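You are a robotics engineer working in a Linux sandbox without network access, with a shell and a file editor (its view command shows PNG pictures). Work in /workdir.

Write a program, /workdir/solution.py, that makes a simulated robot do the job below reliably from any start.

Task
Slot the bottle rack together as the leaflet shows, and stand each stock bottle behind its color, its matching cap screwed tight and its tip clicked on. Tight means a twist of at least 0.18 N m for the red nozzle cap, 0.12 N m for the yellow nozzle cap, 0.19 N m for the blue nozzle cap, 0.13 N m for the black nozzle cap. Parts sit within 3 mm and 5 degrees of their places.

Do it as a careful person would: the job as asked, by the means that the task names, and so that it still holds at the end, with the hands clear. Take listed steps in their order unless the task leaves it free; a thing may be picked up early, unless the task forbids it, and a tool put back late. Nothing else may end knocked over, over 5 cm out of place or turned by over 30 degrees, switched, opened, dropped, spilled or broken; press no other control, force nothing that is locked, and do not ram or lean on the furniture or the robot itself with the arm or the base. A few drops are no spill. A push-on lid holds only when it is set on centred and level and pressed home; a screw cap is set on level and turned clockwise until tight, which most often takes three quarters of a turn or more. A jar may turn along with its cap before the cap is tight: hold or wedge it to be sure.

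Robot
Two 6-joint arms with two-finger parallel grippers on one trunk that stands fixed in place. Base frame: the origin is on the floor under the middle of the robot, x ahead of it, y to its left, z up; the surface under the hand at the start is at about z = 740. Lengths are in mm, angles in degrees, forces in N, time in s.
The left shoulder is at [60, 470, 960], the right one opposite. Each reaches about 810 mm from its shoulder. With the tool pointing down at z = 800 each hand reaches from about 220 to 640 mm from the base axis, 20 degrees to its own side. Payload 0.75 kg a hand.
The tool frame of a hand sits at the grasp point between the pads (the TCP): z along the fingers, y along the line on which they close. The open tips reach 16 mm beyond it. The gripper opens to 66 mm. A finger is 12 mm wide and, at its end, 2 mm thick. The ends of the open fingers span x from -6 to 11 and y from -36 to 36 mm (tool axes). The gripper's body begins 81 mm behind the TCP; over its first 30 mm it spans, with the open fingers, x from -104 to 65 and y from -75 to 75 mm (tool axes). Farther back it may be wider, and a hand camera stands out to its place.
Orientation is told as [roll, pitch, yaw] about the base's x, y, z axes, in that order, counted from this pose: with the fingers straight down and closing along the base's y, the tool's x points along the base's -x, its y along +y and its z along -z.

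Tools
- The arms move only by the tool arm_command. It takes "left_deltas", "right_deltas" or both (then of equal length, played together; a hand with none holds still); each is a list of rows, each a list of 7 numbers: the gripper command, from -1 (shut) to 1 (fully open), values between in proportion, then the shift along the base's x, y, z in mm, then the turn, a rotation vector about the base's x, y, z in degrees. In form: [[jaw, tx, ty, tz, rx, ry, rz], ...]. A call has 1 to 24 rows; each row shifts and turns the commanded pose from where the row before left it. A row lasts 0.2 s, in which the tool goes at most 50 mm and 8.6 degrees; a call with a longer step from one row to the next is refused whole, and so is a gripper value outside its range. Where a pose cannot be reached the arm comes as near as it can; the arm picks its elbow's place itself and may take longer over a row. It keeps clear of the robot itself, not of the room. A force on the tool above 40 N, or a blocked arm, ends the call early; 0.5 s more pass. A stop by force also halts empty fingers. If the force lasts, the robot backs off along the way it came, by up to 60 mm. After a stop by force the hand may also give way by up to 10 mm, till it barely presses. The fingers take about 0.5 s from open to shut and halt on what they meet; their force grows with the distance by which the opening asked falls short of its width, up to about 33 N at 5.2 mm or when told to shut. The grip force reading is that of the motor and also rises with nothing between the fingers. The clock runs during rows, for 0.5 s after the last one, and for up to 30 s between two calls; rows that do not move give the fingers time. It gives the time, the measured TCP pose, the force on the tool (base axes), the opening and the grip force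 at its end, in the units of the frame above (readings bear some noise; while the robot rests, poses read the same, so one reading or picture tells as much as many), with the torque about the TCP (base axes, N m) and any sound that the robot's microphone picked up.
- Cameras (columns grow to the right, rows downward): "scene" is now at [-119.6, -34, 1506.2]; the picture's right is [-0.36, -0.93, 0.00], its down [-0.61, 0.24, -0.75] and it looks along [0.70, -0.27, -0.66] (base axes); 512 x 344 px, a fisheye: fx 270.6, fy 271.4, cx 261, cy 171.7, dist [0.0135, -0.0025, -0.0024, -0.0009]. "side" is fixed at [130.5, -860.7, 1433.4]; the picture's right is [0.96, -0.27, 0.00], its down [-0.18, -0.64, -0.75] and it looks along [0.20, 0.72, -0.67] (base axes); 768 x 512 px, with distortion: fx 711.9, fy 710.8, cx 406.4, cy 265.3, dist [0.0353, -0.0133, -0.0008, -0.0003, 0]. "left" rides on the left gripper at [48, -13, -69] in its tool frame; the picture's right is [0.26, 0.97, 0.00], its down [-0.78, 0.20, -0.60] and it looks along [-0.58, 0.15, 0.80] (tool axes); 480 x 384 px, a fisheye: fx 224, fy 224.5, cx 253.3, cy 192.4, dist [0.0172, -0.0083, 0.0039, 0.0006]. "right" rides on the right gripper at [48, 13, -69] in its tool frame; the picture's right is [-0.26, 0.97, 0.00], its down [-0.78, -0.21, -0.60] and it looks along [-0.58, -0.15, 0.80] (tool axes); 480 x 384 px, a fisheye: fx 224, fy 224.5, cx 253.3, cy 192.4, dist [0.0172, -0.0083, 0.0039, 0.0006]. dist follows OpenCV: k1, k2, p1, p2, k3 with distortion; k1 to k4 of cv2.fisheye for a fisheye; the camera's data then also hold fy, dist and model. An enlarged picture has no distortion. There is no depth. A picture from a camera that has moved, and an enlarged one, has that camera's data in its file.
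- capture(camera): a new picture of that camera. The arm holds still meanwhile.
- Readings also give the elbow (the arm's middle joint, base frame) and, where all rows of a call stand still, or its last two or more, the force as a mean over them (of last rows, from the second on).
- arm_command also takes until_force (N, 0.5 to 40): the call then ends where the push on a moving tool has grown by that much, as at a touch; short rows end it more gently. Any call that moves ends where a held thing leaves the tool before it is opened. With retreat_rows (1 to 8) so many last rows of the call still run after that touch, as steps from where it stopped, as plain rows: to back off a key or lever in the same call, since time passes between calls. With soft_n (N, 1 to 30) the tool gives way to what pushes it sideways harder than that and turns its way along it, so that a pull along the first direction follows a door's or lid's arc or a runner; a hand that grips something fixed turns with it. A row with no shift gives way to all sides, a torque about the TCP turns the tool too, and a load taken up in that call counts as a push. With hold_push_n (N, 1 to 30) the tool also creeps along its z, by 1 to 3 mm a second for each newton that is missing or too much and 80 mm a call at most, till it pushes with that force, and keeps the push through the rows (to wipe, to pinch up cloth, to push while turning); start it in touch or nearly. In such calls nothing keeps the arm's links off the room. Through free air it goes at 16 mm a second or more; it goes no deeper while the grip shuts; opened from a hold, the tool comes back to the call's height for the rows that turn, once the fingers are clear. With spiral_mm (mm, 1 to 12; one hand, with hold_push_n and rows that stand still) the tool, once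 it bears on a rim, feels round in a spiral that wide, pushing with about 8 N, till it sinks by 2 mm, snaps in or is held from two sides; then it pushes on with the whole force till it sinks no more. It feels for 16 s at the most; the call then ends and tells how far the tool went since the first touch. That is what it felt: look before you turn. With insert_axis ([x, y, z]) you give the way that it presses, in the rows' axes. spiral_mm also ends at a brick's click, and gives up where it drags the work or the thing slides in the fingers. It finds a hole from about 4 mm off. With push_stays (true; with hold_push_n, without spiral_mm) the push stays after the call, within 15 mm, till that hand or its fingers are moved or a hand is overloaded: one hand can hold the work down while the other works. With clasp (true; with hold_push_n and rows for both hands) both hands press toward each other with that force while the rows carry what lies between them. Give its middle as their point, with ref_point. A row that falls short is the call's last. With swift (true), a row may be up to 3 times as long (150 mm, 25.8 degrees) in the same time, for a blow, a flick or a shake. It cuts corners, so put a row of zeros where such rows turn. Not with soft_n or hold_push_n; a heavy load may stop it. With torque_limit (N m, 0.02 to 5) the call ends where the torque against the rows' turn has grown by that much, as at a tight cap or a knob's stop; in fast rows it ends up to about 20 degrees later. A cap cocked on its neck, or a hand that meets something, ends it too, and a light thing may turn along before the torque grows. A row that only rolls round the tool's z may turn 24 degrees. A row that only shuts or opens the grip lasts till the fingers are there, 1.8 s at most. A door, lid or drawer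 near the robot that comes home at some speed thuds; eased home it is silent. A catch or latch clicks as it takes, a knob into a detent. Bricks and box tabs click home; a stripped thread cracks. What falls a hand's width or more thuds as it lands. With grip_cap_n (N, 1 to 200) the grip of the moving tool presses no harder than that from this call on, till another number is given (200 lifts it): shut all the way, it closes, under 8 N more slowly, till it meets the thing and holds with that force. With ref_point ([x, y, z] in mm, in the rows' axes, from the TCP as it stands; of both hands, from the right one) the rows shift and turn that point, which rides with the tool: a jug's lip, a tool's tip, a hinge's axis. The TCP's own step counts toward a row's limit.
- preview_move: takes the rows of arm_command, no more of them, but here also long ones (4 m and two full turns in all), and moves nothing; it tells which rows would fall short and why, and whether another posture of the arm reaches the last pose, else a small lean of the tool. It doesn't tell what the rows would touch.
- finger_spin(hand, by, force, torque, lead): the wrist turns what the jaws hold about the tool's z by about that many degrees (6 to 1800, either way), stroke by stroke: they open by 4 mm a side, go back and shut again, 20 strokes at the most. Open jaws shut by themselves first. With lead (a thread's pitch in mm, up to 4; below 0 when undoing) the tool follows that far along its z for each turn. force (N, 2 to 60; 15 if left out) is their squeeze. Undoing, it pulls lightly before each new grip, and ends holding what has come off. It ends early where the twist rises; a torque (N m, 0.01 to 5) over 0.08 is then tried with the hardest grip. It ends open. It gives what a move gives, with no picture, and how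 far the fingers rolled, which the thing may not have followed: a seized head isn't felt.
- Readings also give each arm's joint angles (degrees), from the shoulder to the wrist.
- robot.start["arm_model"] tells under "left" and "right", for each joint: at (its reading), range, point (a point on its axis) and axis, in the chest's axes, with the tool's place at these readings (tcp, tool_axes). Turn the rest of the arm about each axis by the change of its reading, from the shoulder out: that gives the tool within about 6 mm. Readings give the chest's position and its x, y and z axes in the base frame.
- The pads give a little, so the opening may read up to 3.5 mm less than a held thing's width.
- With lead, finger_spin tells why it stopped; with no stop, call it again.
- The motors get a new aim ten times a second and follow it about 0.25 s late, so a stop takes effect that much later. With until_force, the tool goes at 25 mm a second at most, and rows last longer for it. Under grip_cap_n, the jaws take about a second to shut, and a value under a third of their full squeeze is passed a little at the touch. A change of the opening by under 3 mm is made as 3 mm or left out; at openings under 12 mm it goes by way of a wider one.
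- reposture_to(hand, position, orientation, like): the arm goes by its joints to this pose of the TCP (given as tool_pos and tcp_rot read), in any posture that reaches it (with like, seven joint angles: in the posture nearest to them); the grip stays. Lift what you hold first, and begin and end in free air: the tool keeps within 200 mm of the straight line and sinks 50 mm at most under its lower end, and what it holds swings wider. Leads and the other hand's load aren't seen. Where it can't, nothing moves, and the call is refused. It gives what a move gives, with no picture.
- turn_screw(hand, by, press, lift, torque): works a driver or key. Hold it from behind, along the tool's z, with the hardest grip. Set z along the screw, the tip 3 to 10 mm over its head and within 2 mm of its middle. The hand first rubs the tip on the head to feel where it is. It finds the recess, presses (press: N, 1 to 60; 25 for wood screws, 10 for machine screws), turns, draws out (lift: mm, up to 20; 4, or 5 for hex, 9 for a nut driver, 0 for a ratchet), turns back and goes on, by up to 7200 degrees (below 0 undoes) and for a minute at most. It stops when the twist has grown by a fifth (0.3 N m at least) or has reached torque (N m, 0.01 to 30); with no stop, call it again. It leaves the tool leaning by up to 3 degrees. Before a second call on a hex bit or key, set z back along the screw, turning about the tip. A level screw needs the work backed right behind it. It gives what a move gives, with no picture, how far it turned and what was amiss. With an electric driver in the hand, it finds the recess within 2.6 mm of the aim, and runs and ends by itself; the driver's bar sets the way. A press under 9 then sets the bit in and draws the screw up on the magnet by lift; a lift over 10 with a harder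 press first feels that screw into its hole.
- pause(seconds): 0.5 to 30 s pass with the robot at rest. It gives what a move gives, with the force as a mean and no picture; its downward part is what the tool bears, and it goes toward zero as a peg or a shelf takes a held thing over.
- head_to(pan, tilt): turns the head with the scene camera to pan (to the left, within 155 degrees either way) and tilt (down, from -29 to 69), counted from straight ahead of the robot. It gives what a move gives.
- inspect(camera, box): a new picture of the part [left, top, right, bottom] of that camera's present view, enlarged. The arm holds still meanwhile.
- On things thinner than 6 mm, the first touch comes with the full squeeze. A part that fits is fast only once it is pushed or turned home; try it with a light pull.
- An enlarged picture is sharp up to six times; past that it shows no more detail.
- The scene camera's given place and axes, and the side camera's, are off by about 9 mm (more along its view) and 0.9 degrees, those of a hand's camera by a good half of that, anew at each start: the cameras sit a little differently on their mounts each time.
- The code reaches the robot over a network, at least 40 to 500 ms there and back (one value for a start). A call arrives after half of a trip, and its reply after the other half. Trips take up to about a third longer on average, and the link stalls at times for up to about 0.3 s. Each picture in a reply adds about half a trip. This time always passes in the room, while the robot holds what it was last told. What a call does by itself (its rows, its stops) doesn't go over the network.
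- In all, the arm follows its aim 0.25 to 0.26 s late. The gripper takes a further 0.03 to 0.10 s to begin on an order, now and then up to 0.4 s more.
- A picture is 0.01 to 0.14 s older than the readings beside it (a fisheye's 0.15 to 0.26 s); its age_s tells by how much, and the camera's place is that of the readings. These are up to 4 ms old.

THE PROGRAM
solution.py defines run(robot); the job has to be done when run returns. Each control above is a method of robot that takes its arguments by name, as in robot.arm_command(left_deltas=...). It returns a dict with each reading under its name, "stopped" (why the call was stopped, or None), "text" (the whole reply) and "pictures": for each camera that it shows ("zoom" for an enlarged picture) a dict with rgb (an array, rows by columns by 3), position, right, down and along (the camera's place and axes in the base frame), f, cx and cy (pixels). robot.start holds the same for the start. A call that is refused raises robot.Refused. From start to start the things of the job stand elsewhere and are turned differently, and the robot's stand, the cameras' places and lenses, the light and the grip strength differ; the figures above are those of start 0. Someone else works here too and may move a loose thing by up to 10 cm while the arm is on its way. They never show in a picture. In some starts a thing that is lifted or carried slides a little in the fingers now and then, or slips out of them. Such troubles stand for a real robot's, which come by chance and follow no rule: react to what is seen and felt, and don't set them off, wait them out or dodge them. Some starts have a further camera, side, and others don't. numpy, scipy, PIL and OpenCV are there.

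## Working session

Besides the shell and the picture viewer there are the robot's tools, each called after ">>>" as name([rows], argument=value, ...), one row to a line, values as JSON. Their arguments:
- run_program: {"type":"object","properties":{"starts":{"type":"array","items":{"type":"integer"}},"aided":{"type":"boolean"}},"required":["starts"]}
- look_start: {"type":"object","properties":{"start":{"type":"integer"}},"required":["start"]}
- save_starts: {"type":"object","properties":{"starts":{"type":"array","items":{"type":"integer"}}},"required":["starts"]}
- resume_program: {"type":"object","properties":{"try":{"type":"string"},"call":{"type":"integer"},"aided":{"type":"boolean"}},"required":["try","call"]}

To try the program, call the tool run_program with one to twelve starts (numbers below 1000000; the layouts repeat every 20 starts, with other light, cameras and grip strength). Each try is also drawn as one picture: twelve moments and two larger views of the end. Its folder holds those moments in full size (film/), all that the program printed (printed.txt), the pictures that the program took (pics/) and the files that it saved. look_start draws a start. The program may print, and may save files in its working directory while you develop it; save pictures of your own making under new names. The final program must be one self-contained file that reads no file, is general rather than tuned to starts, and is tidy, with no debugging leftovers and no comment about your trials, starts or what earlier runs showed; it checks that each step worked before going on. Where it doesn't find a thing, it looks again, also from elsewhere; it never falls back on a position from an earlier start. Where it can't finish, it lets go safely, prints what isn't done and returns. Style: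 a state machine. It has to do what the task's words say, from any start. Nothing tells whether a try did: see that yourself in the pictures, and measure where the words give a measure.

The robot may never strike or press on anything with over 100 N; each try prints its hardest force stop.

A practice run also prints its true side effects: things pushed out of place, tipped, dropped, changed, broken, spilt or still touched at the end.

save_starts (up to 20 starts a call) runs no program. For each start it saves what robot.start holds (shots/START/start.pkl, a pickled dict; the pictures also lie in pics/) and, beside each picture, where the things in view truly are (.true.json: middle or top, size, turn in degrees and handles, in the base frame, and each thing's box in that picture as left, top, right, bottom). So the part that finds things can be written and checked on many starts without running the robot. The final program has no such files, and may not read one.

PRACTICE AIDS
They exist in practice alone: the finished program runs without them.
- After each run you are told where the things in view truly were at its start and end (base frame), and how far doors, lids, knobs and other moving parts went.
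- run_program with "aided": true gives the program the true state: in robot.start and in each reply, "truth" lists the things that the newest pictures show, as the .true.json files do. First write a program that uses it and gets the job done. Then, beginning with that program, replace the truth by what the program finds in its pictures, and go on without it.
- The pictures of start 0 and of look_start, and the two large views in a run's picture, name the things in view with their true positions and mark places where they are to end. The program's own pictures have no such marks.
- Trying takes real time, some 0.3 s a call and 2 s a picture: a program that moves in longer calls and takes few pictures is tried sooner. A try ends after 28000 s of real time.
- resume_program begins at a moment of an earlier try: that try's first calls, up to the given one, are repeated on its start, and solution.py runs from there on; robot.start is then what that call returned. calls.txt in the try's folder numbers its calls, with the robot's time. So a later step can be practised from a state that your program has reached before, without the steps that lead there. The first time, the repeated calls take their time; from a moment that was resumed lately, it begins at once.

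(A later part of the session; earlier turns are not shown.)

```bash
cd /workdir; sed -n 295,402p src/c_vision.py
```

```text
    points, materials, signs = [], [], []
    for k in indices:
        edges = visible_edges(view, camera, bodies, k)
        P = apply(bodies[k].T, edges["local"])
        if not len(P):
            continue
        uv, distance = view.project(apply(inv(camera), P)), np.linalg.norm(P - camera[:3, 3], axis=1)
        scale = np.maximum(view.focal[0] / distance, 1.0)[:, None]
        for side in (-1, 1):
            for mm in (1.5, 5.0):
                rays = view.rays(uv + side * mm * scale * edges["across"]) @ camera[:3, :3].T
                depth, material, _, owner = trace(bodies, camera[:3, 3], rays)
                own = edges["material"][int(side < 0)]
                inside = (owner == k) & (material < WHITE)
                outside = (owner < 0) & (own < WHITE)
                use = inside | outside
                points.append((camera[:3, 3] + rays * np.where(inside, depth, distance)[:, None])[use])
                materials.append(np.where(inside, material, own)[use])
                signs.append(np.where(inside, 1.0, -1.0)[use])
    if not points or not sum(map(len, points)):
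        return np.zeros((0, 3)), np.zeros(0, int), np.zeros(0)
    points, materials, signs = np.vstack(points), np.concatenate(materials), np.concatenate(signs)
    keep = np.random.default_rng(0).permutation(len(points))[:count]
    return points[keep], materials[keep], signs[keep]


def search(view, camera, marks, pivot, doubt, rounds=5, tries=900):
    """The shift and turn about `pivot`, drawn from the covariance `doubt`, that best lays the
    marks on their colours; and the share of marks that then agree."""
    points, materials, signs = marks
    if len(points) < 8:
        return np.zeros(6), 0.0
    rng = np.random.default_rng(1)
    weights = np.where(signs > 0, 1 / max((signs > 0).sum(), 1), -1 / max((signs < 0).sum(), 1))
    root, inverse = np.linalg.cholesky(doubt), np.linalg.inv(doubt)
    parents, scale = np.zeros((1, 6)), 1.0
    for _ in range(rounds):
        steps = parents[rng.integers(len(parents), size=tries)] + scale * rng.standard_normal((tries, 6)) @ root.T
        steps[:len(parents)] = parents
        R = Rotation.from_rotvec(steps[:, 3:], degrees=True).as_matrix()
        moved = (points - pivot) @ R.transpose(0, 2, 1) + (pivot + steps[:, None, :3] - camera[:3, 3])
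        uv = view.project((moved @ camera[:3, :3]).astype(np.float32))
        agree = np.where(view.shows(uv, 0), view.odds_at(uv, materials), 0.3) @ weights
        order = np.argsort(-agree + 0.004 * ((steps @ inverse) * steps).sum(1))
        parents, scale = steps[order[:10]], scale * 0.45
    return parents[0], float(agree[order[0]])


def stencil(shape, T, eye):
    """Marks on the shape as seen from the eye and on a rim around it: points, materials, weights."""
    middle = apply(T, shape.middle)
    ahead = unit(middle - eye)
    right = unit(np.cross(ahead, UP + (1e-3, 0, 0)))
    axes = np.array([right, np.cross(ahead, right)])
    offsets = apply(T, shape.outline(apply(inv(T), eye))[0]) - eye
    flat = offsets @ axes.T * (np.linalg.norm(middle - eye) / np.maximum(offsets @ ahead, 20))[:, None]
    step = max(1.5, math.sqrt(np.ptp(flat, axis=0).prod() / 400))
    grid = np.dstack(np.meshgrid(*[np.arange(low - 2.5 * step, high + 2.6 * step, step) for low, high in zip(flat.min(0), flat.max(0))]))
    beside = (middle + grid @ axes).reshape(-1, 3)
    rays = (beside - eye) / np.linalg.norm(beside - eye, axis=1, keepdims=True)
    depth, material, _ = shape.cast(apply(inv(T), eye), rays @ T[:3, :3])
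    hit = np.isfinite(depth)
    rim = (cv2.dilate(hit.reshape(grid.shape[:2]).astype(np.uint8), np.ones((5, 5))).ravel() > 0) & ~hit
    rng = np.random.default_rng(0)
    on, off = rng.permutation(np.flatnonzero(hit & (material <= WHITE)))[:70], rng.permutation(np.flatnonzero(rim))[:50]
    points = np.vstack([eye + rays[on] * depth[on, None], beside[off]])
    weights = np.where(material[on] == WHITE, 0.4, 1.0)
    return (points, np.r_[material[on], np.full(len(off), shape.material)],
            np.r_[weights / max(weights.sum(), 1), np.full(len(off), -1 / max(len(off), 1))])


def hidden_by(view, camera, bodies, coarse=3):
    """The pixels that the bodies cover."""
    uv = np.dstack(np.meshgrid(np.arange(0, view.width, coarse), np.arange(0, view.height, coarse))) + (coarse - 1) / 2
    depth = trace(bodies, camera[:3, 3], view.rays(uv.reshape(-1, 2)) @ camera[:3, :3].T)[0]
    mask = cv2.dilate(np.isfinite(depth).reshape(uv.shape[:2]).astype(np.uint8), np.ones((2, 2)), anchor=(0, 0))
    return np.kron(mask, np.ones((coarse, coarse), np.uint8))[:view.height, :view.width] > 0


def candidates(view, camera, shape, rest, spots, hidden, most):
    """The poses, of a shape that rests on the spots in any heading, that best match the colours."""
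    eye, to_camera = camera[:3, 3], inv(camera).astype(np.float32)
    rng = np.random.default_rng(0)

    def chance(points, materials):
        uv = view.project(points.astype(np.float32) @ to_camera[:3, :3].T + to_camera[:3, 3])
        u, v = (np.clip(np.rint(uv[..., k]).astype(int), 0, size - 1) for k, size in enumerate((view.width, view.height)))
        return np.where(view.shows(uv, 0) & ~hidden[v, u], view.odds[v, u, materials], 0.12)

    def polished(spot, yaw):
        points, materials, weights = stencil(shape, pose(spot, rot_z(yaw)) @ rest, eye)
        best = np.zeros(3)
        for scale in (1.0, 0.5, 0.25):
            tries = np.vstack([best, best + scale * rng.standard_normal((90, 3)) * (stride, stride, 180 / turns * (turns > 1))])
            flat = ((points - spot) @ (1, 1j, 0)) * np.exp(1j * np.radians(tries[:, 2:])) + tries[:, :1] + 1j * tries[:, 1:2]
            scores = chance(np.dstack([flat.real + spot[0], flat.imag + spot[1], points[:, 2] + 0 * flat.real]), materials) @ weights
            best = tries[scores.argmax()]
        return scores.max(), spot + (best[0], best[1], 0), yaw + best[2]

    def distinct(found, count):
        best = []
        for score, spot, yaw in sorted(found, key=lambda item: -item[0]):
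            if len(best) < count and all(np.linalg.norm(spot - s) > 0.3 * shape.radius + 4 or abs(wrap(yaw - y)) > 100 for _, s, y in best):
                best.append((score, spot, yaw))
        return best

    stride = spot_stride(shape)
    probes = apply(rest, shape.middle + 0.7 * (shape.points[::len(shape.points) // 16] - shape.middle)) * (0.15, 0.15, 1)
```

```bash
cd /workdir; cat src/e_world.py src/f_scene.py
```

```text
# ---------------------------------------------------------------- what stands where

TABLE_TOP, MAT_TOP = 740.0, 748.0
TABLE_MIDDLE = vec(380, 0, TABLE_TOP)
PLANAR = [0, 1, 5]
CAMERA_SLACK = np.diag(vec(0.5, 0.5, 0.5, 0.15, 0.15, 0.15) ** 2)


def levelled(T, before):
    """The pose T with the height and tilt that the thing had before."""
    change = T[:3, :3] @ before[:3, :3].T
    return pose((T[0, 3], T[1, 3], before[2, 3]), rot_z(heading(change[:, 0])) @ before[:3, :3])


def covariance(spread, R=np.eye(3), lever=np.zeros(3)):
    """The covariance, in the base axes, of a pose that shifts along and turns about the axes R,
    which meet `lever` away from it."""
    axes = block_diag(R, R)
    axes[:3, 3:] = np.radians(np.cross(R.T, lever)).T
    return axes @ np.diag(np.square(spread)) @ axes.T


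class Thing:
    """A part of the job. It rests by itself at `own`, or sits on a host at `seat`."""

    def __init__(self, kind, colour, shape):
        self.kind, self.colour, self.shape = kind, colour, shape
        self.name = f"{colour} {kind}" if colour else kind
        self.round = isinstance(shape, Turned)
        self.own = self.resting = self.host = self.seat = self.last_seen = None
        self.riders, self.fast = [], False

    @property
    def T(self):
        return self.own if self.host is None else self.host.T @ self.seat

    @property
    def middle(self):
        return apply(self.T, self.shape.middle)

    @property
    def stands(self):
        return self.T[2, 2] > 0.9

    @property
    def known(self):
        return self.host.known if self.host else self.own is not None

    @property
    def lineage(self):
        """What carries it, from the table up, and itself."""
        return (self.host.lineage if self.host else []) + [self]

    def put(self, T):
        if self.host is None:
            self.own = T
        else:
            self.seat = inv(self.host.T) @ T

    def rest(self, T):
        self.forget()
        self.own = self.resting = T

    def mount(self, host, seat):
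        self.forget()
        self.host, self.seat = host, seat
        host.riders.append(self)

    def forget(self):
        if self.known:
            self.last_seen = self.middle
        if self.host is not None:
            self.host.riders.remove(self)
        self.own, self.host, self.fast = None, None, False

    def lookalikes(self):
        """Poses that are easily taken for the present one."""
        if self.host is None and (self.kind == "divider" or self.round and not self.stands):
            return [nudged(self.T, vec(0, 0, 0, 0, 0, 180), self.middle)]
        return []

    def parts(self, without=()):
        """Its shape and those of all that it carries."""
        return [(self.shape, np.eye(4))] + [(shape, rider.seat @ place) for rider in self.riders if rider not in without
                                            for shape, place in rider.parts(without)]

    def rests(self):
        """The ways in which it can rest on a level top, with its middle over the origin; standing first."""
        ways = [np.eye(3)] + ([rot_y(90)] if self.round else [] if self.kind == "base" else [rot_x(90), rot_x(-90)])
        return [pose(np.r_[-(R @ self.shape.middle)[:2], -round((self.shape.points @ R[2]).min() - 0.2) if k else 0], R)
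                for k, R in enumerate(ways)]


class Table:
    """A map of the bare table top and of the leaflet behind the work, made from a view from the head."""

    CELL, LOW, HIGH = 3.0, vec(150, -600), vec(820, 780)

    def __init__(self, view, camera, things):
        xs, ys = (np.arange(self.LOW[k], self.HIGH[k], self.CELL) for k in (0, 1))
        grid = np.dstack([*np.meshgrid(xs, ys, indexing="ij"), np.full((len(xs), len(ys)), TABLE_TOP)])
        uv = view.project(apply(inv(camera), grid))
        looks = view.sample(cv2.GaussianBlur(view.features, (0, 0), 1.2), uv)
        base = next(thing for thing in things if thing.kind == "base")
        covered = view.sample(hidden_by(view, camera, [Body(base.shape, base.T)], 4).astype(np.float32), uv)[..., 0]
        reach = base.shape.gap(apply(inv(base.T), grid.reshape(-1, 3))).reshape(uv.shape[:2])
        under = ((cv2.dilate(covered, np.ones((5, 5))) > 0) & (reach < 60)) | (reach < 18)
        miss = looks - np.median(looks[~under & (reach < 70)], axis=0)
        change = cv2.morphologyEx(looks, cv2.MORPH_GRADIENT, np.ones((3, 3))).max(-1)
        even = change < max(0.075, 2.5 * np.median(change[~under & (reach < 70)]))
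        bare = even & (np.hypot(miss[..., 0], miss[..., 1]) < 0.09) & (miss[..., 2] > -0.55) & view.shows(uv)
        bare = cv2.morphologyEx((bare | under).astype(np.uint8), cv2.MORPH_OPEN, np.ones((7, 7)))
        _, labels = cv2.connectedComponents(bare, connectivity=4)
        bare = (labels == np.bincount(labels[reach < 10]).argmax()).astype(np.uint8)
        self.bare = cv2.dilate(cv2.morphologyEx(bare, cv2.MORPH_CLOSE, np.ones((9, 9))), np.ones((3, 3))) > 0
        self.space = self.CELL * (cv2.distanceTransform(np.pad(self.bare, 1).astype(np.uint8), cv2.DIST_L2, 5)[1:-1, 1:-1] - 0.5)
        last = median_filter(xs[-1 - self.bare[::-1].argmax(0)] * self.bare.any(0), 9)
        foot = np.flatnonzero((last > base.T[0, 3] + 30) & (np.abs(np.roll(last, 6) - np.roll(last, -6)) < 24))
        self.far = np.full(len(ys), self.HIGH[0])
        if len(foot):
            nearest = foot[np.abs(ys[:, None] - ys[foot]).argmin(1)]
            self.far = np.where(np.abs(ys - ys[nearest]) < 150, last[nearest], self.far)
        for thing in things:
            beside = np.abs(ys - thing.middle[1]) < 40
            self.far[beside] = np.maximum(self.far[beside], thing.middle[0] + 35)

    def index(self, points):
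        cell = np.rint((np.asarray(points)[..., :2] - self.LOW) / self.CELL).astype(int)
        return tuple(np.moveaxis(np.clip(cell, 0, np.array(self.bare.shape) - 1), -1, 0))

    def room(self, points):
        """How far the bare top reaches around the points."""
        return self.space[self.index(points)]

    def floor(self, points):
        return np.where(self.bare[self.index(points)], TABLE_TOP, MAT_TOP)

    def before_leaflet(self, points):
        far = self.far[self.index(points)[1]]
        return np.where(far < self.HIGH[0] - 20, far + 0.25 * (points[..., 2] - TABLE_TOP) - points[..., 0], 1e3)


def spots_around(centre, reach, thing):
    """A grid of places for a thing's middle; `reach` is a radius or half the sides of a box."""
    step = spot_stride(thing.shape)
    half = np.ones(2) * reach
    offsets = np.dstack(np.meshgrid(*[np.arange(-h, h + step, step) for h in half])).reshape(-1, 2)
    if np.isscalar(reach):
        offsets = offsets[np.linalg.norm(offsets, axis=1) <= reach]
    return np.asarray(centre[:2]) + offsets


def find(view, camera, thing, spots, others, rests=None, count=1, hidden=None):
    """The best poses for the thing on the spots, each with a verdict from 0 to 1."""
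    hidden = hidden_by(view, camera, others) if hidden is None else hidden
    found = []
    for rest in rests or thing.rests():
        for T in candidates(view, camera, thing.shape, rest, spots, hidden, 2 * count + 4):
            body = Body(thing.shape, T, vec(6, 6, 0.5, 0.3, 0.3, 8))
            refine([view], camera, [body] + others, None, (8, 5, 3, 2.5))
            points, materials, weights = stencil(thing.shape, body.T, camera[:3, 3])
            uv = view.project(apply(inv(camera), points))
            open_to_view = view.shows(uv, 0) & (view.sample(hidden.astype(np.float32), uv[None]).ravel() < 0.5)
            inside = open_to_view & (weights > 0)
            colour = view.odds_at(uv[open_to_view], materials[open_to_view]) @ weights[open_to_view] / max(weights[inside].sum(), 0.5)
            if body.seen >= 8:
                found.append((math.sqrt(max(colour, 0) * body.agreement * body.seen / (body.seen + 3)), levelled(body.T, T)))
    best = []
    for verdict, T in sorted(found, key=lambda item: -item[0]):
        if all(np.linalg.norm(apply(T, thing.shape.middle) - apply(U, thing.shape.middle)) > 25 for _, U in best):
            best.append((verdict, T))
    return best[:count]


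def in_sight(view, camera, T, shape, farthest=1500.0):
    local = apply(inv(camera) @ T, shape.middle)
    distance = np.linalg.norm(local)
    slack = 0.6 * shape.radius * view.focal[0] / max(distance, 1.0)
    return local[2] > -shape.radius and distance < farthest and bool(view.shows(view.project(local), -slack))


def matched(bodies):
    return sum(body.seen * (body.agreement - 0.4) for body in bodies if body.spread is not None)


class Survey:
    """A Kalman filter over the errors of arms and head and the places of the untouched things."""

    def __init__(self, eyes, things):
        self.blocks, spreads = {}, []
        for owner in eyes + things:
            spread = owner.doubt if owner in eyes else vec(30, 30, 6)
            self.blocks[owner] = np.arange(len(spread)) + sum(map(len, spreads))
            spreads.append(spread)
        self.P = np.diag(np.concatenate(spreads) ** 2)

    def correct(self, H, S, offset, posterior):
        gain = self.P @ H.T @ np.linalg.inv(S)
        step = gain @ offset
        self.P = self.P - gain @ (S - posterior) @ gain.T
        for owner, block in self.blocks.items():
            if isinstance(owner, Thing):
                owner.own = pose(owner.own[:3, 3] + (*step[block][:2], 0), rot_z(step[block][2]) @ owner.own[:3, :3])
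            else:
                owner.error = owner.error + step[block]

    def seat_camera(self, arm, view):
        """Finds how the camera sits on the hand, from the outline of the open fingers."""
        block, expected = self.blocks[arm][11:], arm.eye()
        H = np.eye(len(self.P))[block]
        S = H @ self.P @ H.T + 1e-3 * np.eye(6)
        fingers = Body(fingers_shape(round(arm.read("opening"), 1)), np.eye(4), np.full(6, 0.01))
        step, _ = search(view, expected, patches(view, expected, [fingers], [0]), expected[:3, 3], S, rounds=6)
        camera = inv(nudged(np.eye(4), step, expected[:3, 3])) @ expected
        camera, posterior = refine([view], camera, [fingers], S, (6, 3, 2), [expected, np.eye(4)], noise=1.5)
        if fingers.agreement < 0.5:
            return False
        self.correct(H, S, deviation(camera, expected), posterior[:6, :6])
        return True

    def absorb(self, eye, view, things, farthest=1500.0):
        """Takes in one picture. Returns the things that it confirmed."""
        expected = eye.camera(view)
        around = [thing for thing in things if in_sight(view, expected, thing.T, thing.shape)]
        marks = [thing for thing in around if thing in self.blocks and in_sight(view, expected, thing.T, thing.shape, farthest)]
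        lever = np.stack([deviation(eye.camera(view, eye.error + 0.01 * e), expected) / 0.01 for e in np.eye(len(eye.error))], 1)
        starts = [expected]
        while marks:
            H = np.zeros((6 * len(marks) + 6, len(self.P)))
            H[:6, self.blocks[eye]] = lever
            for slot, thing in enumerate(marks, 1):
                H[6 * slot + np.array(PLANAR), self.blocks[thing]] = 1
            S = H @ self.P @ H.T + block_diag(CAMERA_SLACK, *[covariance(footing_spread(0.3, 0.2))] * len(marks))

            def scene(camera):
                bodies = [Body(thing.shape, thing.T, np.ones(6) if thing in marks else None) for thing in marks + [t for t in around if t not in marks]]
                if isinstance(eye, Arm):
                    bodies.append(eye.fingers())
                    bodies[-1].T = camera @ inv(expected) @ bodies[-1].T
                return bodies

            if len(starts) == 1:
                spread = S[:6, :6] + np.diag([S[6, 6], S[7, 7], 1, 0, 0, 0]).clip(0, 150)
                step, _ = search(view, expected, patches(view, expected, scene(expected), range(len(marks))), expected[:3, 3], spread, rounds=7)
                starts.append(inv(nudged(np.eye(4), step, expected[:3, 3])) @ expected)
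            fits = []
            for start in starts:
                bodies = scene(start)
                fits.append((bodies, *refine([view], start, bodies, S, (10, 6, 4, 2.5), [expected] + [t.T for t in marks], noise=2.0)))
            bodies, camera, posterior = max(fits, key=lambda fit: matched(fit[0]))
            good = [thing for thing, body in zip(marks, bodies) if body.seen >= 8 and body.agreement > 0.6]
            if len(good) == len(marks):
                offset = np.concatenate([deviation(camera, expected)] + [deviation(b.T, t.T) for t, b in zip(marks, bodies)])
                if offset @ np.linalg.solve(S, offset) > 60 + 8 * len(marks):
                    return []
                self.correct(H, S, offset, posterior)
                return marks
            marks, starts = good, [camera, expected]
        return []


def footing_spread(shift, twist):
    """How far a standing thing may be from where it is thought to be."""
    return vec(shift, shift, 0.5, 0.3, 0.3, twist)


HEAD_SPAN = (170, -560), (780, 760)
PLATFORM_FRONT, PLATFORM_TOP, SHOULDERS, SHOULDER_RADIUS = 172.0, 848.0, vec(60, 470), 70.0
GRIP_SPREAD, SLID_SPREAD = vec(1.0, 0.3, 1.0, 0.5, 1.5, 0.5), vec(4, 0.4, 5, 1, 10, 1)
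SEAT_SPREAD = {"divider": vec(1, 1, 3, 1.5, 1.5, 1), "rail": vec(1, 1, 3, 1.5, 1.5, 1), "bottle": vec(1.5, 1.5, 0.7, 0.7, 0.7, 0.1),
               "cap": vec(0.7, 0.7, 3, 3, 3, 0.1), "tip": vec(0.5, 0.5, 3, 3, 3, 0.1)}
Fit = collections.namedtuple("Fit", "camera bodies free slid")


def convincing(body):
    return body.seen >= 12 and body.agreement > 0.5


def refuted(body):
    return body.seen >= 25 and body.agreement < 0.3


class Scene:
    """The parts of the job and the table that they stand on."""

    def __init__(self):
        self.base, self.rail = Thing("base", None, BASE), Thing("rail", None, RAIL)
        self.dividers = [Thing("divider", None, DIVIDER) for _ in STATIONS]
        self.bottles, self.caps, self.tips = ({colour: Thing(kind, colour, shapes[colour]) for colour in COLORS}
                                              for kind, shapes in (("bottle", BOTTLE), ("cap", CAP), ("tip", TIP)))
        self.things = [self.base, *self.dividers, self.rail, *self.bottles.values(), *self.caps.values(), *self.tips.values()]
        self.table = None

    @property
    def known(self):
        return [thing for thing in self.things if thing.known]

    def bodies(self, apart=()):
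        """A body for each thing that can move by itself or is listed, with what it carries."""
        units = [thing for thing in self.known if thing.host is None or thing.kind == "bottle" or thing in apart]
        return {thing: Body(thing.parts(units), thing.T) for thing in units}

    def clearance(self, balls, without=()):
        """The least gap from the balls to the table, and that to everything else."""
        centres, radii = balls[:, :3], balls[:, 3]
        platform = box_gap((centres[:, ::2] - (PLATFORM_FRONT, PLATFORM_TOP))[None])
        shoulder = np.hypot(centres[:, 0] - SHOULDERS[0], np.abs(centres[:, 1]) - SHOULDERS[1]) - SHOULDER_RADIUS
        gap = (np.minimum.reduce([self.table.before_leaflet(centres), platform, shoulder]) - radii).min()
        for thing in self.known:
            if thing not in without:
                near = np.linalg.norm(centres - thing.middle, axis=1) - radii < thing.shape.radius + min(gap, 40)
                if near.any():
                    gap = min(gap, (thing.shape.gap(apply(inv(thing.T), centres[near])) - radii[near]).min())
        return (centres[:, 2] - radii - self.table.floor(centres)).min(), gap

    def spot(self, view, camera, things, centres, reach, least, others=(), rests=slice(None)):
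        """Looks in one view for things of one shape around the centres; those found come to rest there."""
        first = things[0]
        spots = spots_around(np.mean(centres, 0), np.ptp(centres, axis=0)[:2] / 2 + reach, first)
        if np.isscalar(reach):
            spots = spots[np.linalg.norm(spots[:, None] - np.array(centres)[:, :2], axis=2).min(1) < reach]
        spots = np.c_[spots, np.full(len(spots), TABLE_TOP if first.kind == "base" else MAT_TOP)]
        if self.table is not None and first.kind != "base":
            spots[:, 2] = self.table.floor(spots)
            spots = spots[self.table.before_leaflet(spots) > 0]
        found = find(view, camera, first, spots, [*self.bodies().values(), *others], first.rests()[rests], len(things))
        note("spot", first.name, [(round(v, 2), T[:3, 3].round().tolist(), round(T[2, 2])) for v, T in found])  # dev
        for thing, (verdict, T) in zip(things, found):
            if verdict > least:
                thing.rest(T)
        return all(thing.known for thing in things)

    def look(self, arm, *targets, shift=2.5):
        """Measures the targets, what carries them and the thing in the hand, all as the hand sees them.
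        Returns the fitted body of each."""
        view = arm.picture()
        expected, tool = arm.camera(view), arm.tool()
        chain = list(dict.fromkeys(thing for target in targets for thing in target.lineage))
        for thing in chain:
            if thing.host is None:
                thing.own = levelled(thing.own, thing.resting)
        doubt = self.joint_doubt(chain, shift)

        def attempt(starts, wander=False, slide=False):
            units = self.bodies(chain)
            free, joint = [units.pop(thing) for thing in chain], doubt
            for body, T in zip(free, starts):
                body.T, body.spread = T, np.ones(6)
            groups = [(range(len(chain)), covariance(footing_spread(8, 4)))] if wander else []
            if arm.held:
                free.append(Body(arm.held.parts(), tool @ arm.first_grip, np.ones(6), rides=True))
                lever = tool[:3, :3] @ (arm.first_grip[:3, 3] - PAD)
                joint = block_diag(doubt, covariance(SLID_SPREAD if slide else GRIP_SPREAD, tool[:3, :3], lever))
                groups += [([len(chain)], joint[-6:, -6:])] if slide else []
            bodies = free + [body for thing, body in units.items() if in_sight(view, expected, thing.T, thing.shape, 450)] + [arm.fingers()]
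            for group, spread in groups:
                pivot = bodies[group[0]].T[:3, 3]
                step, _ = search(view, expected, patches(view, expected, bodies, group), pivot, spread)
                for k in group:
                    bodies[k].T = nudged(bodies[k].T, step, pivot)
            camera, _ = refine([view], expected, bodies, joint, (10, 6, 4, 2.5))
            return Fit(camera, bodies, free, slide)

        starts = [[thing.T for thing in chain]] + [[T] for thing in chain if len(chain) == 1 for T in thing.lookalikes()]
        best = max(map(attempt, starts), key=lambda fit: matched(fit.free))
        fits = [best]  # dev
        if any(body.agreement < 0.7 for body in best.free[:len(chain)]):
            wider = [attempt(start, wander=True) for start in starts]
            fits += wider  # dev
            best = max([best] + wider, key=lambda fit: matched(fit.free) + 8 * (fit is best))
        if arm.held and (best.free[-1].agreement < 0.9 or arm.held.kind == "tip"):
            slid = attempt([expected @ inv(best.camera) @ body.T for body in best.free[:len(chain)]], slide=True)
            fits += [slid]  # dev
            if slid.free[-1].agreement > best.free[-1].agreement + 0.07 and matched(slid.free[-1:]) > matched(best.free[-1:]):
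                best = slid
        seen(self, arm, view, best, expected, chain, fits)  # dev
        found = dict(zip(chain + [arm.held], best.free))
        for thing in chain:
            if any(convincing(found[other]) for other in chain if thing in other.lineage):
                thing.put(expected @ inv(best.camera) @ found[thing].T)
        if arm.held and convincing(found[arm.held]):
            arm.grip = arm.eye() @ inv(best.camera) @ found[arm.held].T
            arm.first_grip = arm.grip if best.slid else arm.first_grip
        compare(self, arm, chain)  # dev
        return found

    @staticmethod
    def joint_doubt(chain, shift):
        """The covariance of the camera and of things that move along with what carries them."""
        spreads = [covariance(SEAT_SPREAD[thing.kind] if thing.host else footing_spread(shift, shift / 2)) for thing in chain]
        links = np.eye(6 * len(chain))
        for (i, thing), (j, host) in itertools.product(enumerate(chain), repeat=2):
            if host in thing.lineage[:-1]:
                links[6 * i:6 * i + 6, 6 * j:6 * j + 6] = np.eye(6)
                links[6 * i:6 * i + 3, 6 * j + 3:6 * j + 6] = np.radians(np.cross(np.eye(3), thing.T[:3, 3] - host.T[:3, 3])).T
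        return block_diag(2 * CAMERA_SLACK, links @ block_diag(*spreads) @ links.T) if chain else 2 * CAMERA_SLACK

    def confirm(self, arm, target, shift=2.5):
        """Measures the target, or at least what carries it; raises Lost where the picture tells otherwise."""
        found = self.look(arm, target, shift=shift)
        for thing in target.lineage:
            above = [found[other] for other in target.lineage if thing in other.lineage]
            if not any(map(convincing, above)) and (thing.host is None or refuted(found[thing])):
                raise Lost(thing)
```

```bash
cd /workdir; cat src/g_plan.py
```

```text
# ---------------------------------------------------------------- planning

PAD = vec(FINGER_MIDDLE, 0, 8)
# How far above its place a thing is first brought.
ENTRY = {"base": 12.0, "divider": 75.0, "rail": 75.0, "bottle": 68.0, "cap": 30.0, "tip": 32.0}
# Where round things are held: height, how far from the fingers' ends, width there, and a cost.
WAISTS = {"bottle": [(74, 11, 46.8, 0), (100, 5.5, 26.0, 5)], "cap": [(7.5, 5, 32.4, 0)], "tip": [(12, 6, 12.5, 0)]}
AROUND, APART, CRUISE = 18.0, 12.0, 900.0
# A bottle is lifted by its cap and held from the side; the hand on the cap sweeps drums (radius, from what height).
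LIFT, SIDE_GRIP, STAND_OFF = 45.0, 52.0, 75.0
TURNING_HAND = np.array([(34, 0), (55, 40), (69, 80), (80, 89), (116, 112)], float)
LOOSE_CAP, TIGHT_CAP, TIP_SEAT = BOTTLE_HEIGHT - 7.0, BOTTLE_HEIGHT - 12.0, 18.5
Grip = collections.namedtuple("Grip", "cost T width")
Plan = collections.namedtuple("Plan", "cost arm grip width spin goal")


def hand_balls(T, opening):
    """The hand's balls at the tool pose T, the more generous the farther from the fingers' ends."""
    beads = hand_beads(round(opening))
    return np.c_[apply(T, beads[:, :3]), beads[:, 3] + 0.05 * (FINGER_END - beads[:, 2])]


def load_balls(T, shape):
    points = apply(T, shape.points[::max(1, len(shape.points) // 150)])
    return np.c_[points, np.zeros(len(points))]


def pinch(point, R, depth):
    """The pose, in the tool's frame, of a thing whose `point` lies between the pads, `depth` from their ends."""
    return inv(pose(point, R) @ pose((-FINGER_MIDDLE, 0, depth - FINGER_END)))


def grips(thing):
    """The ways to hold a thing."""
    if thing.round:
        leans = (0, 15, 25, 32, 40) if thing.stands else (0, 10, 20, 35, 45, 50, 55, 60, 70, 90)
        return [Grip(cost + 0.12 * abs(lean) + 2 * (lean < 0), pinch((0, 0, height), tool_rotation(0, lean), depth), width)
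                for height, depth, width, cost in WAISTS[thing.kind] for lean in sorted({*leans, *(-lean for lean in leans)})]
    places = {"base": [(x, HALF_SPAN, RACK_TOP - 8, 0.06 * abs(x)) for x in (-85.5, -28.5, 28.5, 85.5)],
              "divider": [(11, 0, DIVIDER_HEIGHT - 5, 0)],
              "rail": [(x, 0, RAIL_HEIGHT - 8, 0) for x in (-26, 26)]}[thing.kind]
    return [Grip(cost + 0.4 * abs(lean), pinch(point, tool_rotation(yaw, lean), 12), 6.0)
            for *point, cost in places for yaw in (0, 180) for lean in (0, -12, 12, -24, 24)]


def spins(thing, T):
    """The turns about its own axis after which a thing at T can be taken with level jaws."""
    if not thing.round:
        return [np.eye(4)]
    if T[2, 2] > 0.99:
        return [pose(R=rot_z(angle)) for angle in range(0, 360, 15)]
    return [pose(R=rot_z(heading(T[2, :2]) + angle)) for angle in (0, 180)]


def laid_out(x, y, yaw, local):
    """For arrays of places and headings, where the local points come to lie on the table."""
    flat = (x + 1j * y)[..., None] + np.exp(1j * np.radians(yaw))[..., None] * (np.array(local) @ (1, 1j))
    return np.stack([flat.real, flat.imag, np.full(flat.shape, TABLE_TOP)], -1)


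class Planner:
    """Chooses grasps, places and paths that the arms can manage without touching anything."""

    def __init__(self, scene, left, right):
        self.scene, self.left, self.right, self.arms = scene, left, right, (left, right)

    def awkwardness(self, arm, T, rise, opening, without=()):
        """A cost for coming down by `rise` to the tool pose T."""
        q = arm.solve(T)
        cost = max(arm.strain(q), arm.strain(arm.solve(shifted(T, UP * rise), q)) / 2) if arm.strain(q) < math.inf else math.inf
        if cost < math.inf:
            floor, gap = self.scene.clearance(hand_balls(T, opening), without)
            cost = cost + 1.5 * max(0, 6 - gap) if min(floor, gap) > 0.3 else math.inf
        return cost

    def off_the_floor(self, T, grip):
        """The grip on a thing at T, moved up until the fingers' ends are clear of what it rests on."""
        tool = T @ inv(grip)
        ends = apply(tool, [(x, 0, FINGER_END) for x in (-1, 9)])
        return inv(shifted(tool, UP * max(0, self.scene.table.floor(T[:3, 3]) + 2 - ends[:, 2].min()))) @ T

    def grasp(self, thing, goals, by=()):
        """The cheapest way for an arm to take the thing and bring it to one of the goals, or None.
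        `by` are poses that the thing has to pass through."""
        best = None
        for arm, (cost, nominal, width) in itertools.product(self.arms, sorted(grips(thing), key=lambda grip: grip.cost)):
            if best is not None and cost > best.cost:
                continue
            takes = []
            for spin in spins(thing, thing.T):
                grip = self.off_the_floor(thing.T @ spin, nominal)
                takes.append((self.awkwardness(arm, thing.T @ spin @ inv(grip), 45, width + AROUND), grip, spin))
            taking, grip, spin = min(takes, key=lambda item: item[0])
            if taking < math.inf and arm.route([T @ inv(grip) for T in by], near=arm.solve(thing.T @ spin @ inv(grip))) is not None:
                placing, goal = self.placing(arm, thing, grip, width, goals)
                if cost + taking + placing < (best.cost if best else math.inf):
                    best = Plan(cost + taking + placing, arm, grip, width, spin, goal)
        return best

    def placing(self, arm, thing, grip, width, goals):
        """The cost and pose of the handiest goal for a thing held with that grip."""
        choices = [goal @ spin for goal in goals for spin in spins(thing, goal)]
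        return min(((self.awkwardness(arm, T @ inv(grip), ENTRY[thing.kind], width + APART, [thing]), T) for T in choices),
                   key=lambda item: item[0], default=(math.inf, None))

    def free_places(self, thing, rest):
        """Poses in which the thing could rest that way on bare table near the middle, with room for a hand around it."""
        table = self.scene.table
        yaws = [0] if thing.round and rest[2, 2] > 0.9 else np.arange(0, 360, 45)
        x, y, yaw = np.meshgrid(np.arange(270.0, 620, 15), np.arange(-420.0, 540, 15), yaws)
        footprint = laid_out(x, y, yaw, load_balls(rest, thing.shape)[::6, :2])
        fits = (table.room(footprint).min(-1) > 6) & (table.before_leaflet(footprint).min(-1) > 70)
        rack = [other for other in self.scene.known if other.lineage[0] is self.scene.base]
        places = []
        for k in sorted(np.flatnonzero(fits), key=lambda k: math.dist((x.flat[k], y.flat[k]), TABLE_MIDDLE[:2])):
            T = pose((x.flat[k], y.flat[k], TABLE_TOP), rot_z(yaw.flat[k])) @ rest
            if all(np.linalg.norm(deviation(T, U)) > 44 for U in places):
                balls = load_balls(T, thing.shape)[::3]
                beside_rack = min(other.shape.gap(apply(inv(other.T), balls[:, :3])).min() for other in rack) if rack else 100
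                if beside_rack > 70 and self.scene.clearance(balls, [thing])[1] > 35:
                    places.append(T)
            if len(places) == 10:
                break
        return places

    def stopovers(self, thing, rest, goal):
        """The best free places from which the thing, resting that way, can be taken to the goal."""
        own, found = thing.own, []
        for thing.own in self.free_places(thing, rest):
            plan = self.grasp(thing, [goal])
            found += [(plan.cost, thing.own)] if plan else []
        thing.own = own
        return [T for cost, T in found if cost < min(cost for cost, _ in found) + 8]

    def side_grip(self, T):
        """The handiest pose and joint angles of the right hand for holding a bottle at T from behind the rack,
        under the left hand; or None."""
        arm, options = self.right, []
        lifted = [thing for thing in self.scene.known if np.linalg.norm((thing.T - T)[:2, 3]) < 10 and thing.round]
        for lean, askew in itertools.product((79, 83, 87), range(-16, 17, 4)):
            yaw = heading(self.scene.base.T[:3, 1]) + 180 + askew
            tool = pose(T[:3, 3]) @ inv(pinch((0, 0, SIDE_GRIP), tool_rotation(yaw, lean), 6))
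            waiting = tool @ pose((0, 0, -STAND_OFF))
            balls = np.vstack([hand_balls(tool, 55), hand_balls(waiting, 55)])
            beside, above = np.linalg.norm(balls[:, :2] - T[:2, 3], axis=1), balls[:, 2] - T[2, 3] - TIGHT_CAP
            apart = (box_gap(np.dstack([beside - TURNING_HAND[:, :1], TURNING_HAND[:, 1:] - above])) - balls[:, 3]).min()
            gap = min(apart, *self.scene.clearance(balls, lifted))
            for bend in (1, -1) if gap > -1 else ():
                like = bend * np.eye(6)[4]
                strain = max(arm.strain(arm.solve(U, like)) for U in (tool, waiting))
                options.append((strain + 8 * (bend * arm.q[4] < 0) + 0.3 * abs(askew) + 2 * max(0, 12 - gap), tool, arm.solve(waiting, like)))
        cost, *best = min(options, key=lambda option: option[0], default=[math.inf])
        return best if cost < math.inf else None

    def gap_at(self, arm, q):
        T = arm.tool(q)
        balls = hand_balls(T, max(arm.read("opening"), (arm.jaw + 1) * FULL_OPENING / 2))
        if arm.held:
            balls = np.vstack([balls, load_balls(T @ arm.grip, arm.held.shape)])
        theirs = hand_balls((self.left if arm is self.right else self.right).tool(), FULL_OPENING)
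        apart = np.linalg.norm(balls[:, None, :3] - theirs[:, :3], axis=2) - balls[:, 3:] - theirs[:, 3]
        return min(apart.min(), *self.scene.clearance(balls))

    def raised(self, arm, q, height):
        """Joint angles with the tool lifted to that height, drawn toward the shoulder if need be."""
        T = arm.tool(q)
        if T[2, 3] > height - 5:
            return q
        inward = unit((arm.chain.shoulder - T[:3, 3]) * (1, 1, 0))
        for pull in range(0, 200, 15):
            higher = arm.solve(shifted(T, UP * (height - T[2, 3]) + pull * inward), q)
            if arm.strain(higher) < math.inf:
                return higher
        return q - (0, math.degrees((height - T[2, 3]) / 500), 0, 0, 0, 0)

    def travel(self, arm, T, like=None):
        """Takes the tool to T by the joints, as high over the things as it has to."""
        start, end = arm.q, arm.solve(T, like)
        if end is None:
            raise Trouble(f"the {arm.name} arm can't reach {T[:3, 3].round()}")
        needed = min(22.0, self.gap_at(arm, start) - 1.5, self.gap_at(arm, end) - 1.5)
        low = min(arm.tool()[2, 3], T[2, 3])
        if not arm.held and np.linalg.norm((arm.tool() - T)[:2, 3]) > 120:
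            low = max(low, CRUISE)
        ways = []
        for height in low + np.arange(0, 330, 30):
            corners = [start, self.raised(arm, start, height), self.raised(arm, end, height), end]
            ways.append((min(self.least_gap(arm, a, b) for a, b in zip(corners, corners[1:])), corners))
            if ways[-1][0] > needed:
                break
        gap, corners = max(ways, key=lambda way: way[0])
        if gap < min(needed, 3):
            raise Trouble(f"the {arm.name} arm finds no free way to {T[:3, 3].round()}")
        arm.follow([q for before, q in zip(corners, corners[1:]) if np.abs(q - before).max() > 0.01 for _ in range(2)] or [end])
        if np.abs(arm.q - end).max() > 15:
            note("  astray", arm.q.round(), end.round())  # dev
            arm.repost(T, end)

    def least_gap(self, arm, first, last):
        length = np.abs((last - first) * (10, 10, 8, 4, 4, 2.5)).max()
        return min((self.gap_at(arm, first + (last - first) * way / length) for way in np.arange(20, length, 20)), default=math.inf)

    def vantage(self, arm, point, distance, spin=0.0, lean=0.0, toward=0.0):
        """A free tool pose from which the hand's camera looks down on the point, or None."""
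        bearing = heading(point - arm.chain.shoulder)
        for further, reach in itertools.product((0, 40), (0, 15, -15, 30)):
            R = rot_z(bearing) @ rot_y(-reach) @ rot_z(toward) @ rot_y(-lean) @ rot_z(spin - toward) @ DOWN
            T = pose(point - 30 * R[:, 0] - (distance + further) * R[:, 2], R)
            if arm.strain(arm.solve(T)) < 20 and min(self.scene.clearance(hand_balls(T, FULL_OPENING))) > 25:
                return T
        return None

    def rack_costs(self, x, y, yaw):
        """How badly the rack would stand at these places: the left arm has to reach straight down on all of it
        from the rail's side, the right one has to reach its cells from above and behind, and it needs bare table."""
        def beyond(reach, local, arm):
            away = np.linalg.norm((laid_out(x, y, yaw, local) - arm.chain.shoulder)[..., :2], axis=-1)
            return np.maximum(0, away.max(-1) - reach)

        table, left, right = self.scene.table, self.left, self.right
        cells, stations = [(at, 0) for at in CELLS.values()], [(at, 0) for at in STATIONS]
        wrists = [(at, 197) for at in CELLS.values()]
        nearest = laid_out(x, y, yaw, [(at, 197 + STAND_OFF) for at in CELLS.values()])[..., 0].min(-1)
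        room = table.room(laid_out(x, y, yaw, list(itertools.product(np.linspace(-132, 132, 7), (-48, 0, 48))))).min(-1)
        ahead = table.before_leaflet(laid_out(x, y, yaw, stations + wrists)).min(-1)
        outward = np.degrees(np.arctan2(y - left.chain.shoulder[1], x - left.chain.shoulder[0]))
        return (0.3 * beyond(600, cells, right) + 1.5 * beyond(700, cells, right) + 3.0 * beyond(535, wrists, right)
                + 1.5 * np.maximum(0, PLATFORM_FRONT + 10 - nearest)
                + 1.0 * beyond(550, stations, left) + 3.0 * beyond(555, cells, left) + 0.4 * np.abs(wrap(yaw + 90 - outward))
                + 2.0 * np.maximum(0, 14 - room) + 200 * (room < 1) + 1.0 * np.maximum(0, 95 - ahead))

    def rack_places(self):
        """Poses for the rack's base with their costs, best first."""
        x, y, yaw = np.meshgrid(np.arange(260.0, 640, 10), np.arange(-120.0, 320, 10), np.arange(0.0, 360, 7.5))
        costs = self.rack_costs(x, y, yaw)
        places = []
        for k in np.argsort(costs, axis=None)[:3000]:
            T = pose((x.flat[k], y.flat[k], TABLE_TOP), rot_z(yaw.flat[k]))
            if all(np.linalg.norm(deviation(T, U) * (1, 1, 1, 2, 2, 2)) > 28 for _, U in places):
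                places.append((costs.flat[k], T))
            if len(places) == 16:
                break
        return places

    def sweep(self, start, end):
        """Poses by which the base, lifted a little, gets from start to end clear of the other things; or None."""
        base = self.scene.base
        turning = wrap(heading(end[:3, 0]) - heading(start[:3, 0]))
        middle = (start[:3, 3] + end[:3, 3]) / 2
        riders = [thing for thing in self.scene.known if base in thing.lineage]
        for detour in [(0, 0)] + [(r * math.cos(a), r * math.sin(a)) for r in (30, 60) for a in np.arange(8) * math.pi / 4]:
            poses = [pose(start[:3, 3] * (1 - s) ** 2 + (middle + 2 * vec(*detour, 0)) * 2 * s * (1 - s) + end[:3, 3] * s ** 2 + UP * ENTRY["base"],
                          rot_z(turning * s) @ start[:3, :3]) for s in np.linspace(0, 1, 13)]
            gaps = [self.scene.clearance(load_balls(T, BASE), riders)[1] for T in poses]
            if min(gaps) > min(15, gaps[0] - 2, gaps[-1] - 2):
                return poses
        return None
```

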